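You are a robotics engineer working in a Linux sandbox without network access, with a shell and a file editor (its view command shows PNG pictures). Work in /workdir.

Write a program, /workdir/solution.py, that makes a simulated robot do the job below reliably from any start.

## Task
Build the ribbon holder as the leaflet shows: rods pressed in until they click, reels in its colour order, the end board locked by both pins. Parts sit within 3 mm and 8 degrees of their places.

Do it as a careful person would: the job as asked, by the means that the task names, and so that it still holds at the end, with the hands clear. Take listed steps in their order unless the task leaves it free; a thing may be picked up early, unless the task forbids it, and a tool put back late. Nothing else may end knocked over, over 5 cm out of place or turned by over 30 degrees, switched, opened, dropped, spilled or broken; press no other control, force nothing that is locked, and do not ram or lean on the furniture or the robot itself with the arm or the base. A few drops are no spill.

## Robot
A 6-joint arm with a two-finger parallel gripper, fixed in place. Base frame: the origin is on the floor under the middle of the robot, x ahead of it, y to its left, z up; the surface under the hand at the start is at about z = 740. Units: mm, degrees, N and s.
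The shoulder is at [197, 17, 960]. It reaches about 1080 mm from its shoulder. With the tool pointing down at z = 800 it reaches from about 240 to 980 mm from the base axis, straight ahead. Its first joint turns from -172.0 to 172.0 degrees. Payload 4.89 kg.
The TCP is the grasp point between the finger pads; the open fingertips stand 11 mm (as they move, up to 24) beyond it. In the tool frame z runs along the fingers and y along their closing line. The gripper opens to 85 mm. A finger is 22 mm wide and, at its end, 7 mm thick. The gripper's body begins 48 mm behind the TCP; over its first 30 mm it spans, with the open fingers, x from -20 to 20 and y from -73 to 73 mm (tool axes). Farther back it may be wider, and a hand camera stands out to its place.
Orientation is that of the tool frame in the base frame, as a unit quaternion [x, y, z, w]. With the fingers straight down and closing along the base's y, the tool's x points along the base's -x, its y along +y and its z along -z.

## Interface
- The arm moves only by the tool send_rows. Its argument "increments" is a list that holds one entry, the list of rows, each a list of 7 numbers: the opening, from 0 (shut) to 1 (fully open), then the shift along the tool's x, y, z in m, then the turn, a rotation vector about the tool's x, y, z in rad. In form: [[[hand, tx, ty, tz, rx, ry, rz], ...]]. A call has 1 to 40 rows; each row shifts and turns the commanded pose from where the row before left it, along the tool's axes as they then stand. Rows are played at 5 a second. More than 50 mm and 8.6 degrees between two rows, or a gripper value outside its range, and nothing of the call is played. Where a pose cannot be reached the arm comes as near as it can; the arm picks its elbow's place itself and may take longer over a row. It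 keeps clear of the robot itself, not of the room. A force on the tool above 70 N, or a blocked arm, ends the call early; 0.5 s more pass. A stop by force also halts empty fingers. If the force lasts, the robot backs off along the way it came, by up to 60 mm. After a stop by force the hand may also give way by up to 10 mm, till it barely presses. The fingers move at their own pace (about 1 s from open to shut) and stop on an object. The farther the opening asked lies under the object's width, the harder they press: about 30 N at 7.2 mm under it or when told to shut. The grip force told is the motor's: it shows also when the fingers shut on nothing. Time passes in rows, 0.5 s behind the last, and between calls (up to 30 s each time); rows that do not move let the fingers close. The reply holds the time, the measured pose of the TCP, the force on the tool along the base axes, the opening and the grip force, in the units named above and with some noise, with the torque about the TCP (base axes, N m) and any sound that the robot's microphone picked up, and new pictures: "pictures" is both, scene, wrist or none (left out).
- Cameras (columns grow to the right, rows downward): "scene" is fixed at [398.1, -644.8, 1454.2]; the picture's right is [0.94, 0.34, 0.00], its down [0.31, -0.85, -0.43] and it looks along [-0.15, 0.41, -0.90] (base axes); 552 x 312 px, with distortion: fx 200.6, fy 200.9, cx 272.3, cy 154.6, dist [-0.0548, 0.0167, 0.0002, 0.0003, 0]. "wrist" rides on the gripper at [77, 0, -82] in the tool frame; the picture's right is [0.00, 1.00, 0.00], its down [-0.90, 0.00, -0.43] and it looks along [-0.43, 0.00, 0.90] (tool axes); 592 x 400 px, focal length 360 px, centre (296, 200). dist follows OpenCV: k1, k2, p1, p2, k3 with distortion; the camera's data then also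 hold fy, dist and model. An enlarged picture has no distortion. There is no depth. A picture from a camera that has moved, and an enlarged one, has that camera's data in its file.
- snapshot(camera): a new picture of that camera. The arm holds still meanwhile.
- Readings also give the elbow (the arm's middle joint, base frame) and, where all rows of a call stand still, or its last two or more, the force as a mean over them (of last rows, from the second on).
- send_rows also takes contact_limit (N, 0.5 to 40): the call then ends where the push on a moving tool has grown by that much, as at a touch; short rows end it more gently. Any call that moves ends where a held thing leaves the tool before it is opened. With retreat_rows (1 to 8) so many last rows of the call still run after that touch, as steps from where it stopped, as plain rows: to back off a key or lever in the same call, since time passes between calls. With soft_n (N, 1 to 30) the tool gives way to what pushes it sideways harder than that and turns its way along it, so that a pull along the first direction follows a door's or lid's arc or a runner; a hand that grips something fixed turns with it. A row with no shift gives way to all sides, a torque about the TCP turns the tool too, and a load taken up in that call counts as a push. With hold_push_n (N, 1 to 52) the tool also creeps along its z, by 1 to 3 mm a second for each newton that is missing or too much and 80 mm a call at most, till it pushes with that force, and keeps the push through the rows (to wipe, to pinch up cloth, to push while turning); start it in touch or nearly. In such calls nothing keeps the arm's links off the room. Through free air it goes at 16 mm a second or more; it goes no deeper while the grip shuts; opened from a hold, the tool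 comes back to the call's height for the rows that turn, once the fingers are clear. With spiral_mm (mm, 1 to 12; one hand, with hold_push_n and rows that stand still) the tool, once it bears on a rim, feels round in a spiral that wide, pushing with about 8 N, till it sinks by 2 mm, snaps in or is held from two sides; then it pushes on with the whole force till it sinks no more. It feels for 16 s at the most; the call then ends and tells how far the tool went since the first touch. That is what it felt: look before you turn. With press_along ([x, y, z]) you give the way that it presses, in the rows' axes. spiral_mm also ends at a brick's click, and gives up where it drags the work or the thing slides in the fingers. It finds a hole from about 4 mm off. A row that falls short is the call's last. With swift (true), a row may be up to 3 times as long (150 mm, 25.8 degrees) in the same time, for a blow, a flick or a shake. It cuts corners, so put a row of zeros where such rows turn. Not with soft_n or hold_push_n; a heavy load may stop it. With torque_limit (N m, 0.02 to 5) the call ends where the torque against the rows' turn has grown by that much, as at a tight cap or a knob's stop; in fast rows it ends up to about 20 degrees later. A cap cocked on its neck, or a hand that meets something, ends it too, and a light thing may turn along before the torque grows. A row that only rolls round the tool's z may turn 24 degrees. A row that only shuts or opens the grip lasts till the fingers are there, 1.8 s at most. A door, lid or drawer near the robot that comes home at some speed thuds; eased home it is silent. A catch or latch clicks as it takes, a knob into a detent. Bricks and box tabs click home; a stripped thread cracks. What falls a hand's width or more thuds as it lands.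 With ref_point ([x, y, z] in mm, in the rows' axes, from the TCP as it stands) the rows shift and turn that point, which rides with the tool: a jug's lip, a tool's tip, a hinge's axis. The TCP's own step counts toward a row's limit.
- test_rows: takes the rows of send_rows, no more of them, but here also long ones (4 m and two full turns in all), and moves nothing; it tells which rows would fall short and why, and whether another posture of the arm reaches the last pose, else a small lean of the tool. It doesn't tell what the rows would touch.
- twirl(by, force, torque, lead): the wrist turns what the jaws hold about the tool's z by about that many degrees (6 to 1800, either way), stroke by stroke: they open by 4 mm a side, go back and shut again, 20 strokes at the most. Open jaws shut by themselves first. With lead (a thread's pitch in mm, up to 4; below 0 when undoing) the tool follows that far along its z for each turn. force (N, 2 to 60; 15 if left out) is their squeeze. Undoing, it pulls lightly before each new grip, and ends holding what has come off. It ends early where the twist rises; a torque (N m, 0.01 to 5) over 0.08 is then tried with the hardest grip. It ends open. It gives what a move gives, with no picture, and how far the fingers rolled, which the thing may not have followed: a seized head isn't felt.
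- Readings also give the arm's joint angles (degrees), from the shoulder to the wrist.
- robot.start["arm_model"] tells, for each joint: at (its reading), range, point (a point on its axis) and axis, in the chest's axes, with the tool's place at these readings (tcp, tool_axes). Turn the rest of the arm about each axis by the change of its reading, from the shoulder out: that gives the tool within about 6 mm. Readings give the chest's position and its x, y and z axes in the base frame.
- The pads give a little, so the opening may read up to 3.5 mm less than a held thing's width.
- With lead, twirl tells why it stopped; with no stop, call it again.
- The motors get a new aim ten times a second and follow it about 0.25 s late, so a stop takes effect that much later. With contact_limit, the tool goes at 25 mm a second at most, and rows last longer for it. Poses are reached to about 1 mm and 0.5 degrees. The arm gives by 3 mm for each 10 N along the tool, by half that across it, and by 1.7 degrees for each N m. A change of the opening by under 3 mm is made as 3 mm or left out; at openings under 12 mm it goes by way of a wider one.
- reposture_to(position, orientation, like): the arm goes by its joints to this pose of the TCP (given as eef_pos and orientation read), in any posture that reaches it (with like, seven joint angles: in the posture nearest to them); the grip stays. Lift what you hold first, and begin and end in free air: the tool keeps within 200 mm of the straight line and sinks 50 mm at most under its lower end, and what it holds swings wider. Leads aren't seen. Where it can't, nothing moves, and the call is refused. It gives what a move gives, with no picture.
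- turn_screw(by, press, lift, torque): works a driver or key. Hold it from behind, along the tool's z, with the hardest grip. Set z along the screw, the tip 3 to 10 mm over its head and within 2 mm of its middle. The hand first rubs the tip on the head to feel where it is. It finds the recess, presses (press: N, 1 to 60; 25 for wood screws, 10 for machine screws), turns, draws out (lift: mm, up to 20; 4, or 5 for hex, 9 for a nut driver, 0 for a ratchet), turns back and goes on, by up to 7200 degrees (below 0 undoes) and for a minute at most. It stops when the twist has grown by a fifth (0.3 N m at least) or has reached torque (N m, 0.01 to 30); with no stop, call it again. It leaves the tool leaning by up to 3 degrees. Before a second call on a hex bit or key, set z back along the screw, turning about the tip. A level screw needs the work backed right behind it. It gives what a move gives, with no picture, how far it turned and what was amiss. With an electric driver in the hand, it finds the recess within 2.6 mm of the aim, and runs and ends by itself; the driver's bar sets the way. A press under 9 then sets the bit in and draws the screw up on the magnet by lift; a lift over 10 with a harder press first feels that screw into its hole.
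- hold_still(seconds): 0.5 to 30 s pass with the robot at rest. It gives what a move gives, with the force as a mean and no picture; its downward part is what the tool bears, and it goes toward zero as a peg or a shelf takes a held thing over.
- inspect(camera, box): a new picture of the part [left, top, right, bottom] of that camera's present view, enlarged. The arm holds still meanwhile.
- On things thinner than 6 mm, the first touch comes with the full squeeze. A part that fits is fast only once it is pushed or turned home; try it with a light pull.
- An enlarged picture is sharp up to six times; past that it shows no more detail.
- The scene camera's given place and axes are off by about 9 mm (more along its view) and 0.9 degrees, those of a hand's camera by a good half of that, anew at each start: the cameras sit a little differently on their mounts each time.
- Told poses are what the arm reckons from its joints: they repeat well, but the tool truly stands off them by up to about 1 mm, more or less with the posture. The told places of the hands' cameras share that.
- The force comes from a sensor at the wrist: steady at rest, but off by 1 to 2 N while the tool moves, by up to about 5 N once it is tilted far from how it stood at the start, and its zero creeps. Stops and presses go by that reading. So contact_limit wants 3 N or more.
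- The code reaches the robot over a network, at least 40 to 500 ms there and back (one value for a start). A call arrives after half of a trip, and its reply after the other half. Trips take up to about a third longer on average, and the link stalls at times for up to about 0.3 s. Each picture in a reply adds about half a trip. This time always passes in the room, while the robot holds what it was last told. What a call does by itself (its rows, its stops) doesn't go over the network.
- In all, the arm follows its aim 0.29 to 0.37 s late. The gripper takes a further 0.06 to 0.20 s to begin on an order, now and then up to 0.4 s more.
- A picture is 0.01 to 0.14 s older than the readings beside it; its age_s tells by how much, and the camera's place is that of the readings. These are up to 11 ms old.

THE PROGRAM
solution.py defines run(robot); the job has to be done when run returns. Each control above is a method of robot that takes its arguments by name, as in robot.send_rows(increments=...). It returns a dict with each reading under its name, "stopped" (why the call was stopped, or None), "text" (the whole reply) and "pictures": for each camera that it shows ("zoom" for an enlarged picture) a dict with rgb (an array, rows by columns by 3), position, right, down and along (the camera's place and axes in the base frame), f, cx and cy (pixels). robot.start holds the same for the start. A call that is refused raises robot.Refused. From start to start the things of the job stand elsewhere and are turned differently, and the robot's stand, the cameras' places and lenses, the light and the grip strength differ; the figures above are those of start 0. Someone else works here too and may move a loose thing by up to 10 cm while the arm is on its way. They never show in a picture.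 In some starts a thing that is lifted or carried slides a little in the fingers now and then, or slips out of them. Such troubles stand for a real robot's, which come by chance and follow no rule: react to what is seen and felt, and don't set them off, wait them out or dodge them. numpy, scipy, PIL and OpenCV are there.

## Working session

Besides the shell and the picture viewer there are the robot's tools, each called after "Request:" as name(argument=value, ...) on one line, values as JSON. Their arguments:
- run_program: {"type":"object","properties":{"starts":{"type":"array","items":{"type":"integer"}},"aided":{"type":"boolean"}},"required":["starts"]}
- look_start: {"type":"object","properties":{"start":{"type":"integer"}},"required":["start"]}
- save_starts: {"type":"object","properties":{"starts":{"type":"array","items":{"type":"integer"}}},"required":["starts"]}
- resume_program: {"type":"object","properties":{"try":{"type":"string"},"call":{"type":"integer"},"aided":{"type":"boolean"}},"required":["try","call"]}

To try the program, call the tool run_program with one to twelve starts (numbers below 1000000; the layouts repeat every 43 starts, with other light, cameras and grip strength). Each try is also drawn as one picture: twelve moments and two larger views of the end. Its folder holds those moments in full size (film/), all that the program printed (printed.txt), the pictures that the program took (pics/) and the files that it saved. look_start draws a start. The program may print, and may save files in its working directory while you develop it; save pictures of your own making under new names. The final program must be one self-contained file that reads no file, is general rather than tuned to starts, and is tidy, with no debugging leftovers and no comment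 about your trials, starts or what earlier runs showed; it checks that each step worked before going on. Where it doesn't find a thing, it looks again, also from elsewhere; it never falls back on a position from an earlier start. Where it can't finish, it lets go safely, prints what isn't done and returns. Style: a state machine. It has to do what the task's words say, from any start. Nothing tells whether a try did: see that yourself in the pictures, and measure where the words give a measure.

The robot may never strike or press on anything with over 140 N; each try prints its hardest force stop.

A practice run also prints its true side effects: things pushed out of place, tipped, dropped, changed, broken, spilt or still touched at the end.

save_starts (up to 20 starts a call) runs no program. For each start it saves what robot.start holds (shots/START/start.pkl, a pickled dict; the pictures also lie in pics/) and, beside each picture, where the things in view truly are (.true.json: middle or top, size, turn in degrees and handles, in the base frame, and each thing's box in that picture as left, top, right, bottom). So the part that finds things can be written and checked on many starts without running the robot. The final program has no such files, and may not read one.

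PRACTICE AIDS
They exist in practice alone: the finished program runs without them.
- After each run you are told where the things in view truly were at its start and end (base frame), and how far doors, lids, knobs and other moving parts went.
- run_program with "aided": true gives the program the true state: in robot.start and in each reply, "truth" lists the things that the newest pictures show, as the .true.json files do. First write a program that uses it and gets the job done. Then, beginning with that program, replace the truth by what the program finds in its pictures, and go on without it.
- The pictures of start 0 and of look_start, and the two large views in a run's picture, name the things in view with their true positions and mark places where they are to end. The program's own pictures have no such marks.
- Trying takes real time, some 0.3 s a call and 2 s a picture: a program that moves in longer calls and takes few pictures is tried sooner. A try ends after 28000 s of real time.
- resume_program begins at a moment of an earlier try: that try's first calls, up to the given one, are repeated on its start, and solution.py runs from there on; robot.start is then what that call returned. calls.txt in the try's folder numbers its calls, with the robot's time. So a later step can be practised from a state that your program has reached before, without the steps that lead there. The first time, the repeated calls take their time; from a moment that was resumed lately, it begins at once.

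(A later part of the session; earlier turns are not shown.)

View /workdir/runs/047_start464015/film.png

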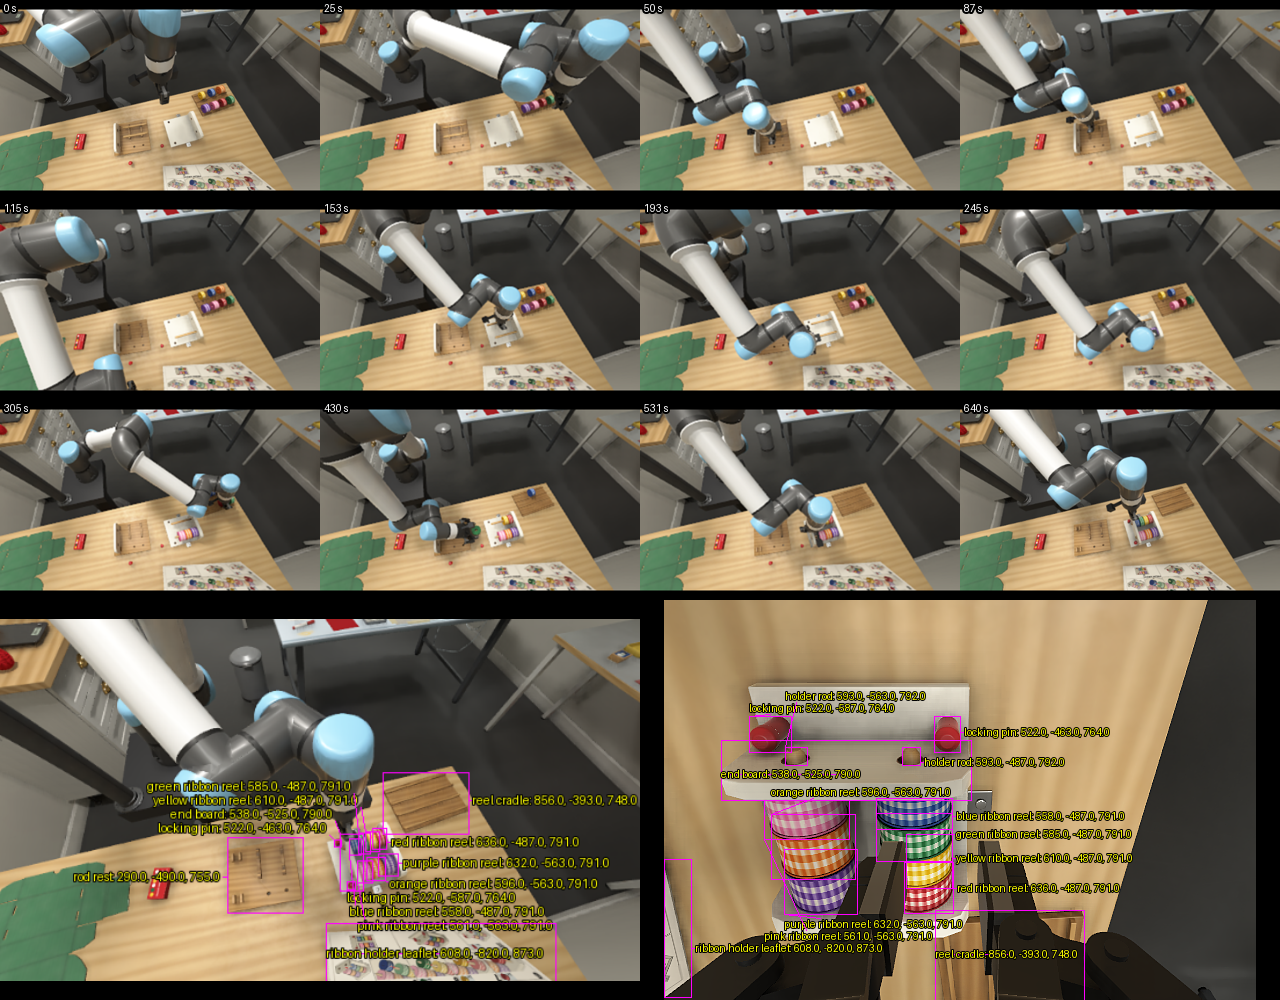

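```bash
cd /workdir && cat > tmp/meas047.py <<'E'
import numpy as np
# pins(2), board, red, yellow, green, blue, purple, orange, pink, rods(2): true end middles from the run's report
T={
849178:[(395,-506),(308,-418),(363,-451),(405,-354),(387,-372),(369,-390),(350,-409),(456,-411),(431,-436),(407,-461),(375,-384),(429,-438)],
46664:[(487,372),(363,372),(425,388),(387,486),(387,460),(387,432),(387,407),(463,481),(463,446),(463,411),(387,443),(463,443)],
657990:[(487,372),(363,372),(425,388),(387,486),(387,459),(387,433),(387,407),(463,481),(463,447),(463,411),(387,443),(463,443)],
464015:[(522,-587),(522,-463),(538,-525),(636,-487),(610,-487),(585,-487),(558,-487),(632,-563),(596,-563),(561,-563),(593,-487),(593,-563)],
625022:[(363,372),(487,372),(425,387),(387,486),(387,459),(387,433),(387,408),(463,482),(463,448),(463,411),(387,443),(463,443)],
836977:[(372,-413),(372,-537),(388,-476),(486,-437),(461,-437),(433,-437),(407,-437),(482,-513),(447,-513),(412,-513),(443,-437),(443,-513)],
279522:[(487,422),(363,422),(425,438),(387,536),(387,509),(387,484),(387,457),(463,532),(463,496),(463,461),(387,493),(463,493)],
735750:[(363,472),(487,472),(425,488),(387,586),(387,560),(387,534),(387,507),(463,581),(463,547),(463,513),(387,543),(463,543)],
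333509:[(372,-537),(372,-413),(388,-474),(486,-437),(461,-437),(434,-437),(407,-437),(481,-513),(446,-513),(412,-513),(443,-437),(443,-513)],
906502:[(322,-637),(322,-513),(338,-575),(436,-537),(409,-537),(383,-537),(357,-537),(432,-613),(396,-613),(361,-613),(393,-537),(393,-613)],
418770:[(372,-537),(372,-413),(388,-476),(486,-437),(460,-437),(435,-437),(408,-437),(482,-513),(446,-513),(412,-513),(443,-437),(443,-513)],
708501:[(322,-463),(322,-587),(338,-524),(436,-487),(410,-487),(384,-487),(357,-487),(432,-563),(397,-563),(362,-563),(393,-487),(393,-563)]}
al=np.array([0,0,16,113.5,87.6,61.6,35.6,109.2,74.6,40,71,71]); side=np.array([62,62,0,38,38,38,38,38,38,38,38,38])
for s,p in T.items():
    p=np.array(p,float); o=p[:2].mean(0); a=p[10:].mean(0)-o; a/=np.linalg.norm(a); b=np.array([-a[1],a[0]])
    e=np.hypot((p-o)@a-al,np.abs((p-o)@b)-side); sg=np.sign((p-o)@b)
    print(s,'worst %.1f'%e.max(), sg[3:10])
E
python3 tmp/meas047.py; cat tmp/seq.py; for s in 46664 464015 625022 735750; do ls runs/047_start$s/pics | grep -c png; done
```

```text
849178 worst 1.9 [ 1.  1.  1.  1. -1. -1. -1.]
46664 worst 1.6 [ 1.  1.  1.  1. -1. -1. -1.]
657990 worst 1.0 [ 1.  1.  1.  1. -1. -1. -1.]
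464015 worst 1.4 [ 1.  1.  1.  1. -1. -1. -1.]
625022 worst 1.4 [ 1.  1.  1.  1. -1. -1. -1.]
836977 worst 1.4 [ 1.  1.  1.  1. -1. -1. -1.]
279522 worst 1.0 [ 1.  1.  1.  1. -1. -1. -1.]
735750 worst 1.0 [ 1.  1.  1.  1. -1. -1. -1.]
333509 worst 1.4 [ 1.  1.  1.  1. -1. -1. -1.]
906502 worst 1.0 [ 1.  1.  1.  1. -1. -1. -1.]
418770 worst 1.4 [ 1.  1.  1.  1. -1. -1. -1.]
708501 worst 1.0 [ 1.  1.  1.  1. -1. -1. -1.]
import sys, glob, os, json, cv2, numpy as np
d=sys.argv[1]; a=int(sys.argv[2]); b=int(sys.argv[3]); out=sys.argv[4]
fs=sorted(glob.glob(d+'/pics/*_wrist.png'), key=lambda f:int(os.path.basename(f).split('_')[0]))
fs=[f for f in fs if a<=int(os.path.basename(f).split('_')[0])<=b]
print([os.path.basename(f).split('_')[0] for f in fs])
ims=[]
for f in fs[:20]:
    im=cv2.resize(cv2.imread(f),(370,250),interpolation=cv2.INTER_AREA); cv2.putText(im,os.path.basename(f).split('_')[0],(4,16),0,0.55,(0,255,255),2); ims.append(im)
while len(ims)%4: ims.append(np.zeros_like(ims[0]))
cv2.imwrite(out,np.vstack([np.hstack(ims[i:i+4]) for i in range(0,len(ims),4)]))
69
72
68
69
```

```bash
cd /workdir && grep -n "^REELS" -A3 solution.py; cat > tmp/seq2.py <<'E'
import sys, glob, os, cv2, numpy as np
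rows=[]
for spec in sys.argv[2:]:
    d,a,b=spec.split(':')
    fs=sorted(glob.glob(f'runs/047_start{d}/pics/*_wrist.png'), key=lambda f:int(os.path.basename(f).split('_')[0]))[int(a):int(b)]
    ims=[]
    for f in fs:
        im=cv2.resize(cv2.imread(f),(260,176),interpolation=cv2.INTER_AREA); cv2.putText(im,d+' '+os.path.basename(f).split('_')[0],(4,14),0,0.45,(0,255,255),1); ims.append(im)
    while len(ims)%6: ims.append(np.zeros_like(ims[0]))
    rows+=[np.hstack(ims[i:i+6]) for i in range(0,len(ims),6)]
cv2.imwrite(sys.argv[1],np.vstack(rows))
E
python3 tmp/seq2.py tmp/m1.png 46664:36:54 464015:39:57; python3 tmp/seq2.py tmp/m2.png 625022:43:61 735750:25:43
```

```text
196:REELS = (("purple", 34, 1, 17.3), ("orange", 34, 1, 52.3), ("pink", 34, 1, 87.3),
197-         ("red", 25, -1, 13.0), ("yellow", 25, -1, 39.3), ("green", 25, -1, 65.6), ("blue", 25, -1, 91.9))
198-
199-SMOOTH, CREASE, RIM = 0, 1, 2
```

View /workdir/tmp/m1.png

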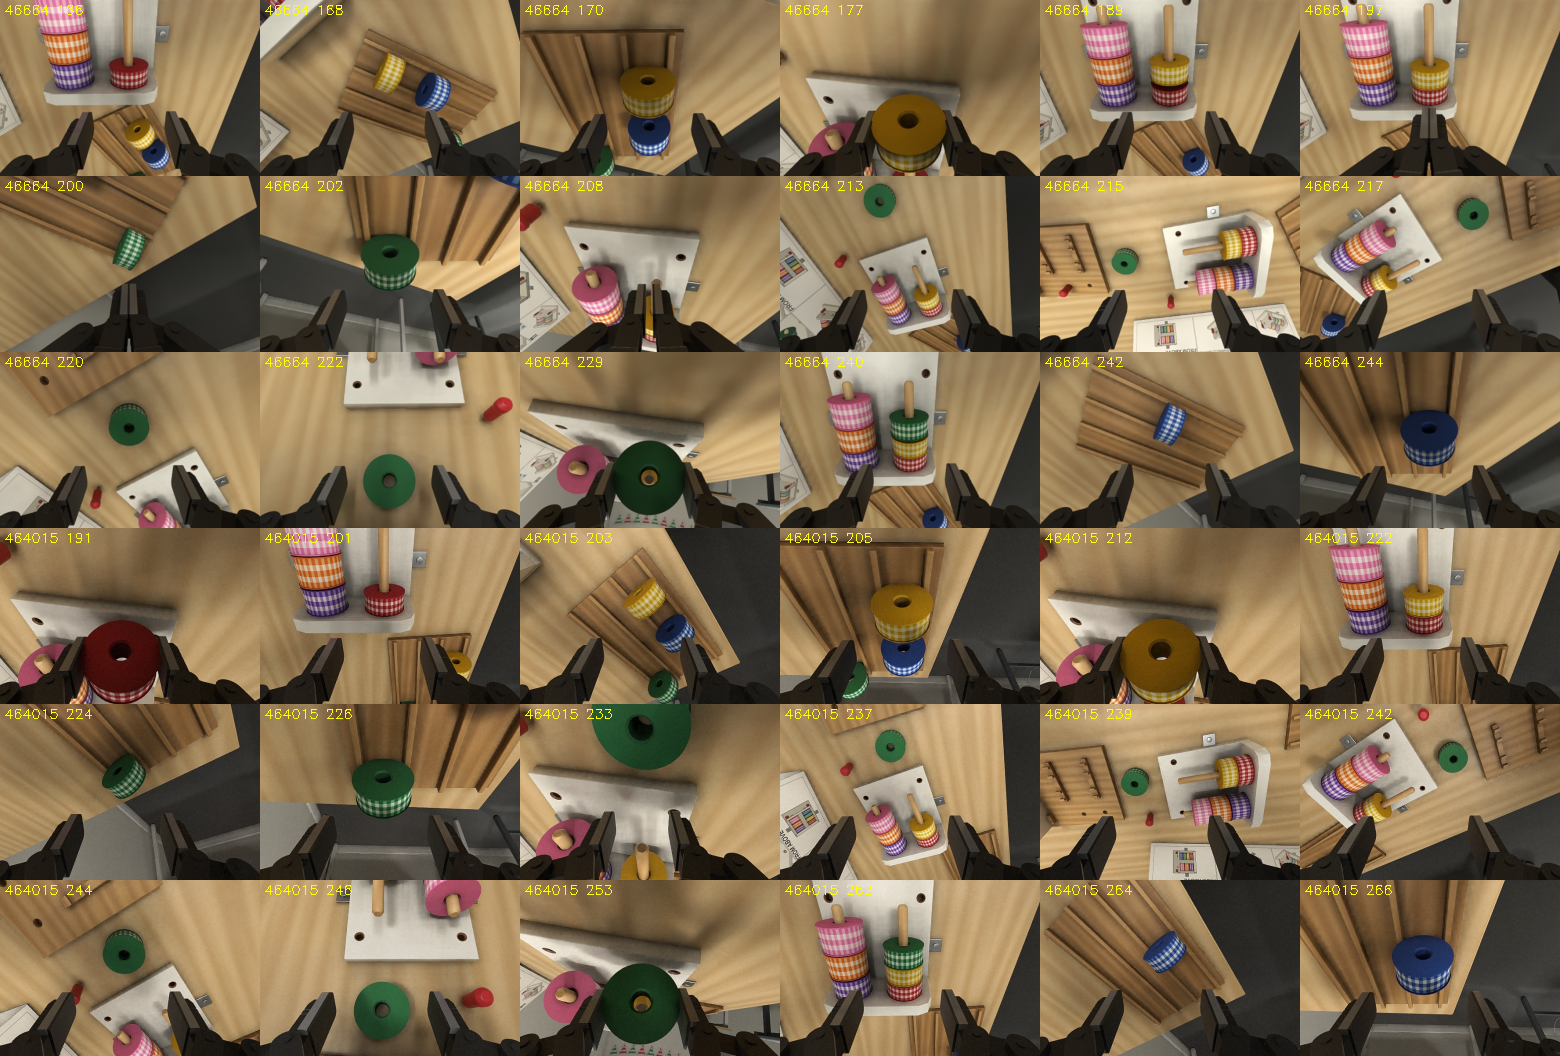

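View /workdir/tmp/m2.png

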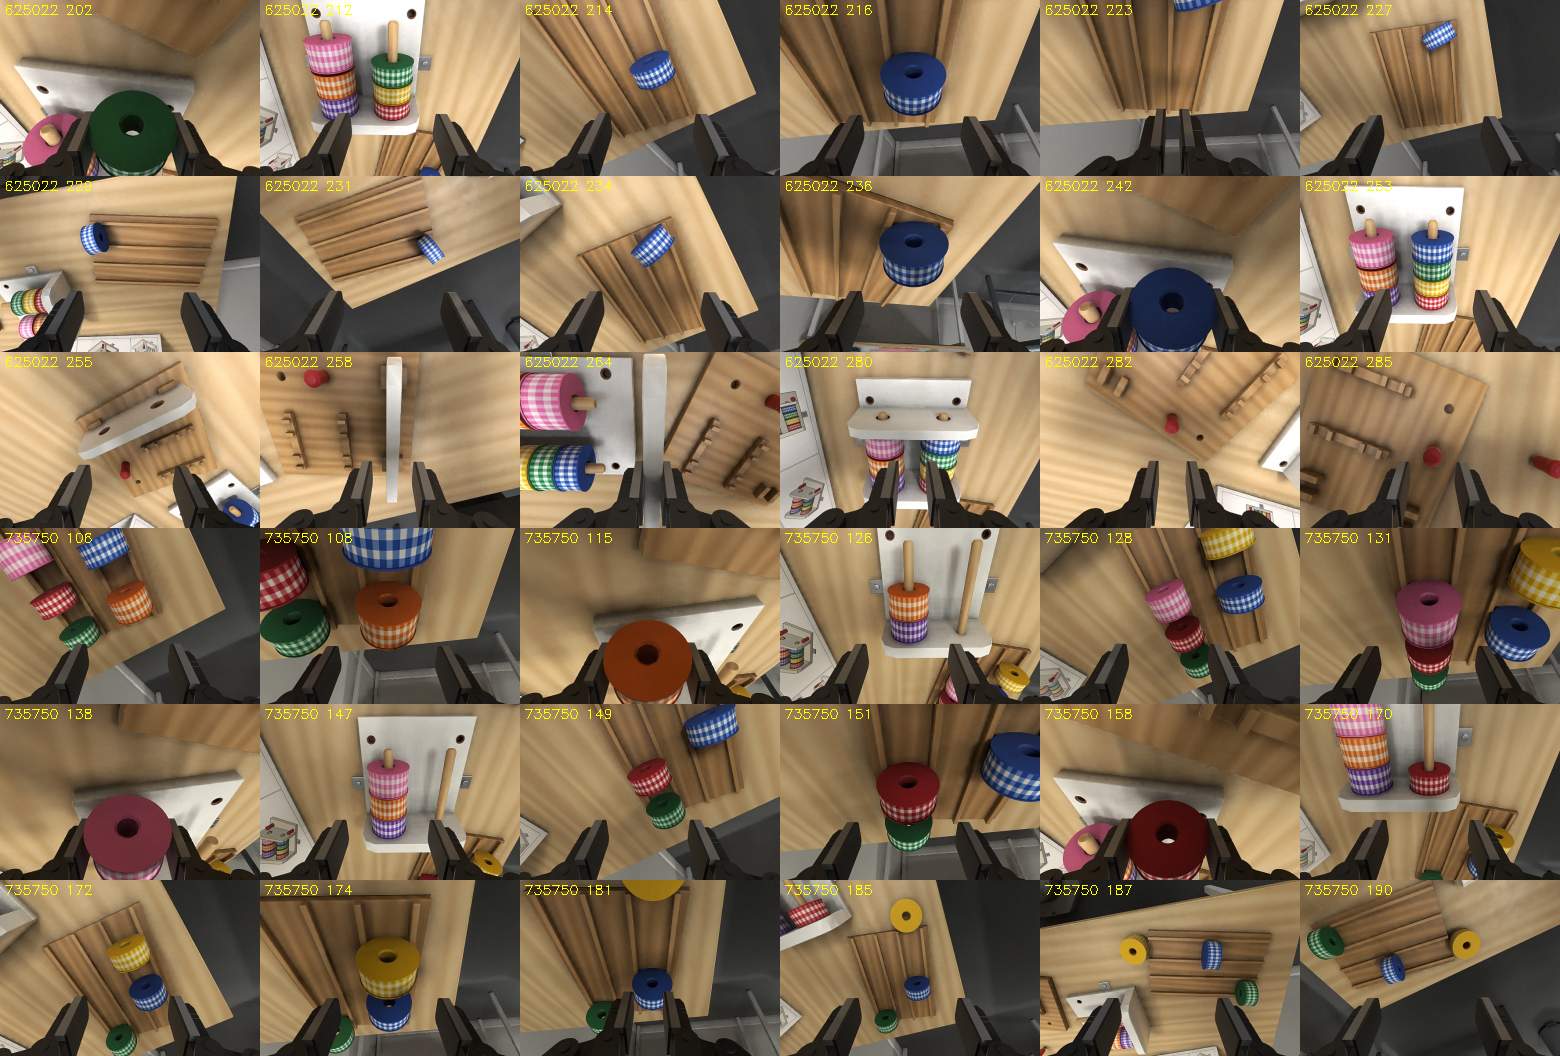

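```bash
cd /workdir && python3 tmp/seq2.py tmp/m3.png 464015:11:29; cmp solution.py runs/047_start464015/solution.py && echo same
```

```text
same
```

View /workdir/tmp/m3.png

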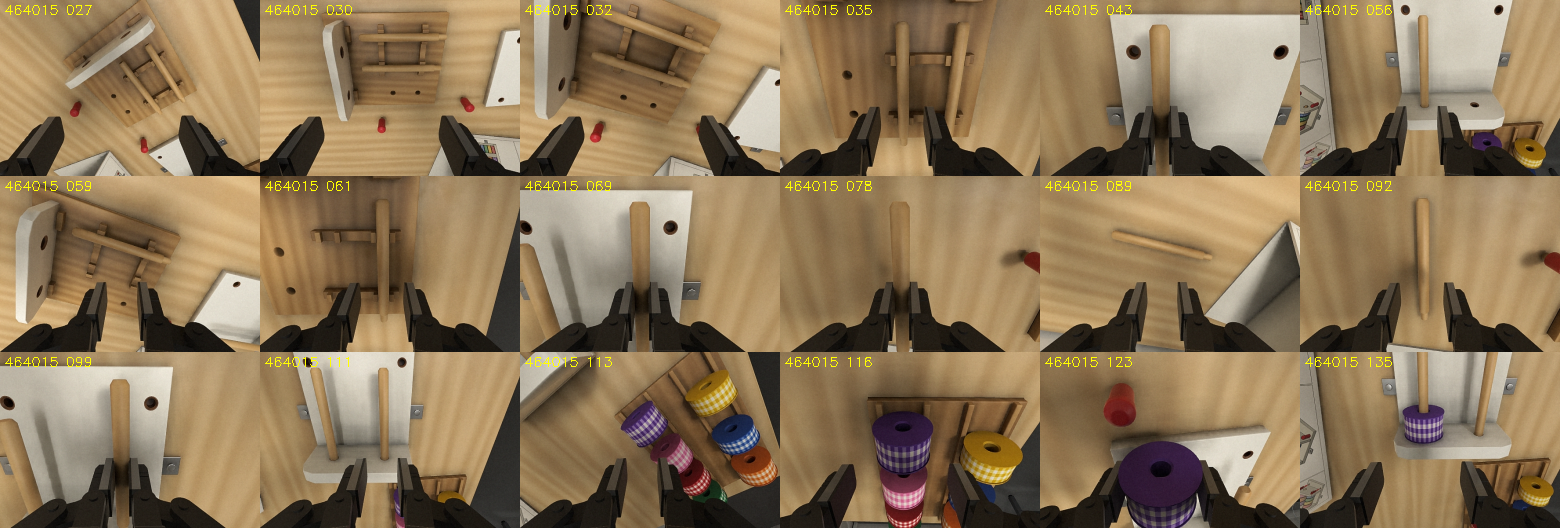

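```bash
cd /workdir && sed -n 66,80p runs/047_start464015/calls.txt; echo ---; sed -n 40,56p runs/047_start464015/calls.txt; grep -nE "open\(|pickle|truth|imwrite|import os|import sys|start [0-9]|trial" solution.py
```

```text
66 126.1 s send_rows
67 127.7 s send_rows
68 129.8 s send_rows
69 130.3 s test_rows
70 134.1 s send_rows
71 134.8 s test_rows
72 138.8 s send_rows
73 140.3 s send_rows
74 143.4 s send_rows
75 145.4 s send_rows
76 147.7 s send_rows
77 148.1 s test_rows
78 153.3 s send_rows
79 155.8 s send_rows
80 157.3 s send_rows
---
40 73.7 s send_rows
41 75.3 s send_rows
42 77.3 s send_rows
43 77.7 s test_rows
44 79.4 s send_rows
45 80.0 s test_rows
46 83.2 s send_rows
47 83.9 s test_rows
48 87.2 s send_rows
49 88.8 s send_rows
50 91.8 s send_rows
51 93.9 s send_rows
52 96.1 s send_rows
53 96.5 s test_rows
54 100.6 s send_rows
55 103.1 s send_rows
56 104.5 s send_rows
```

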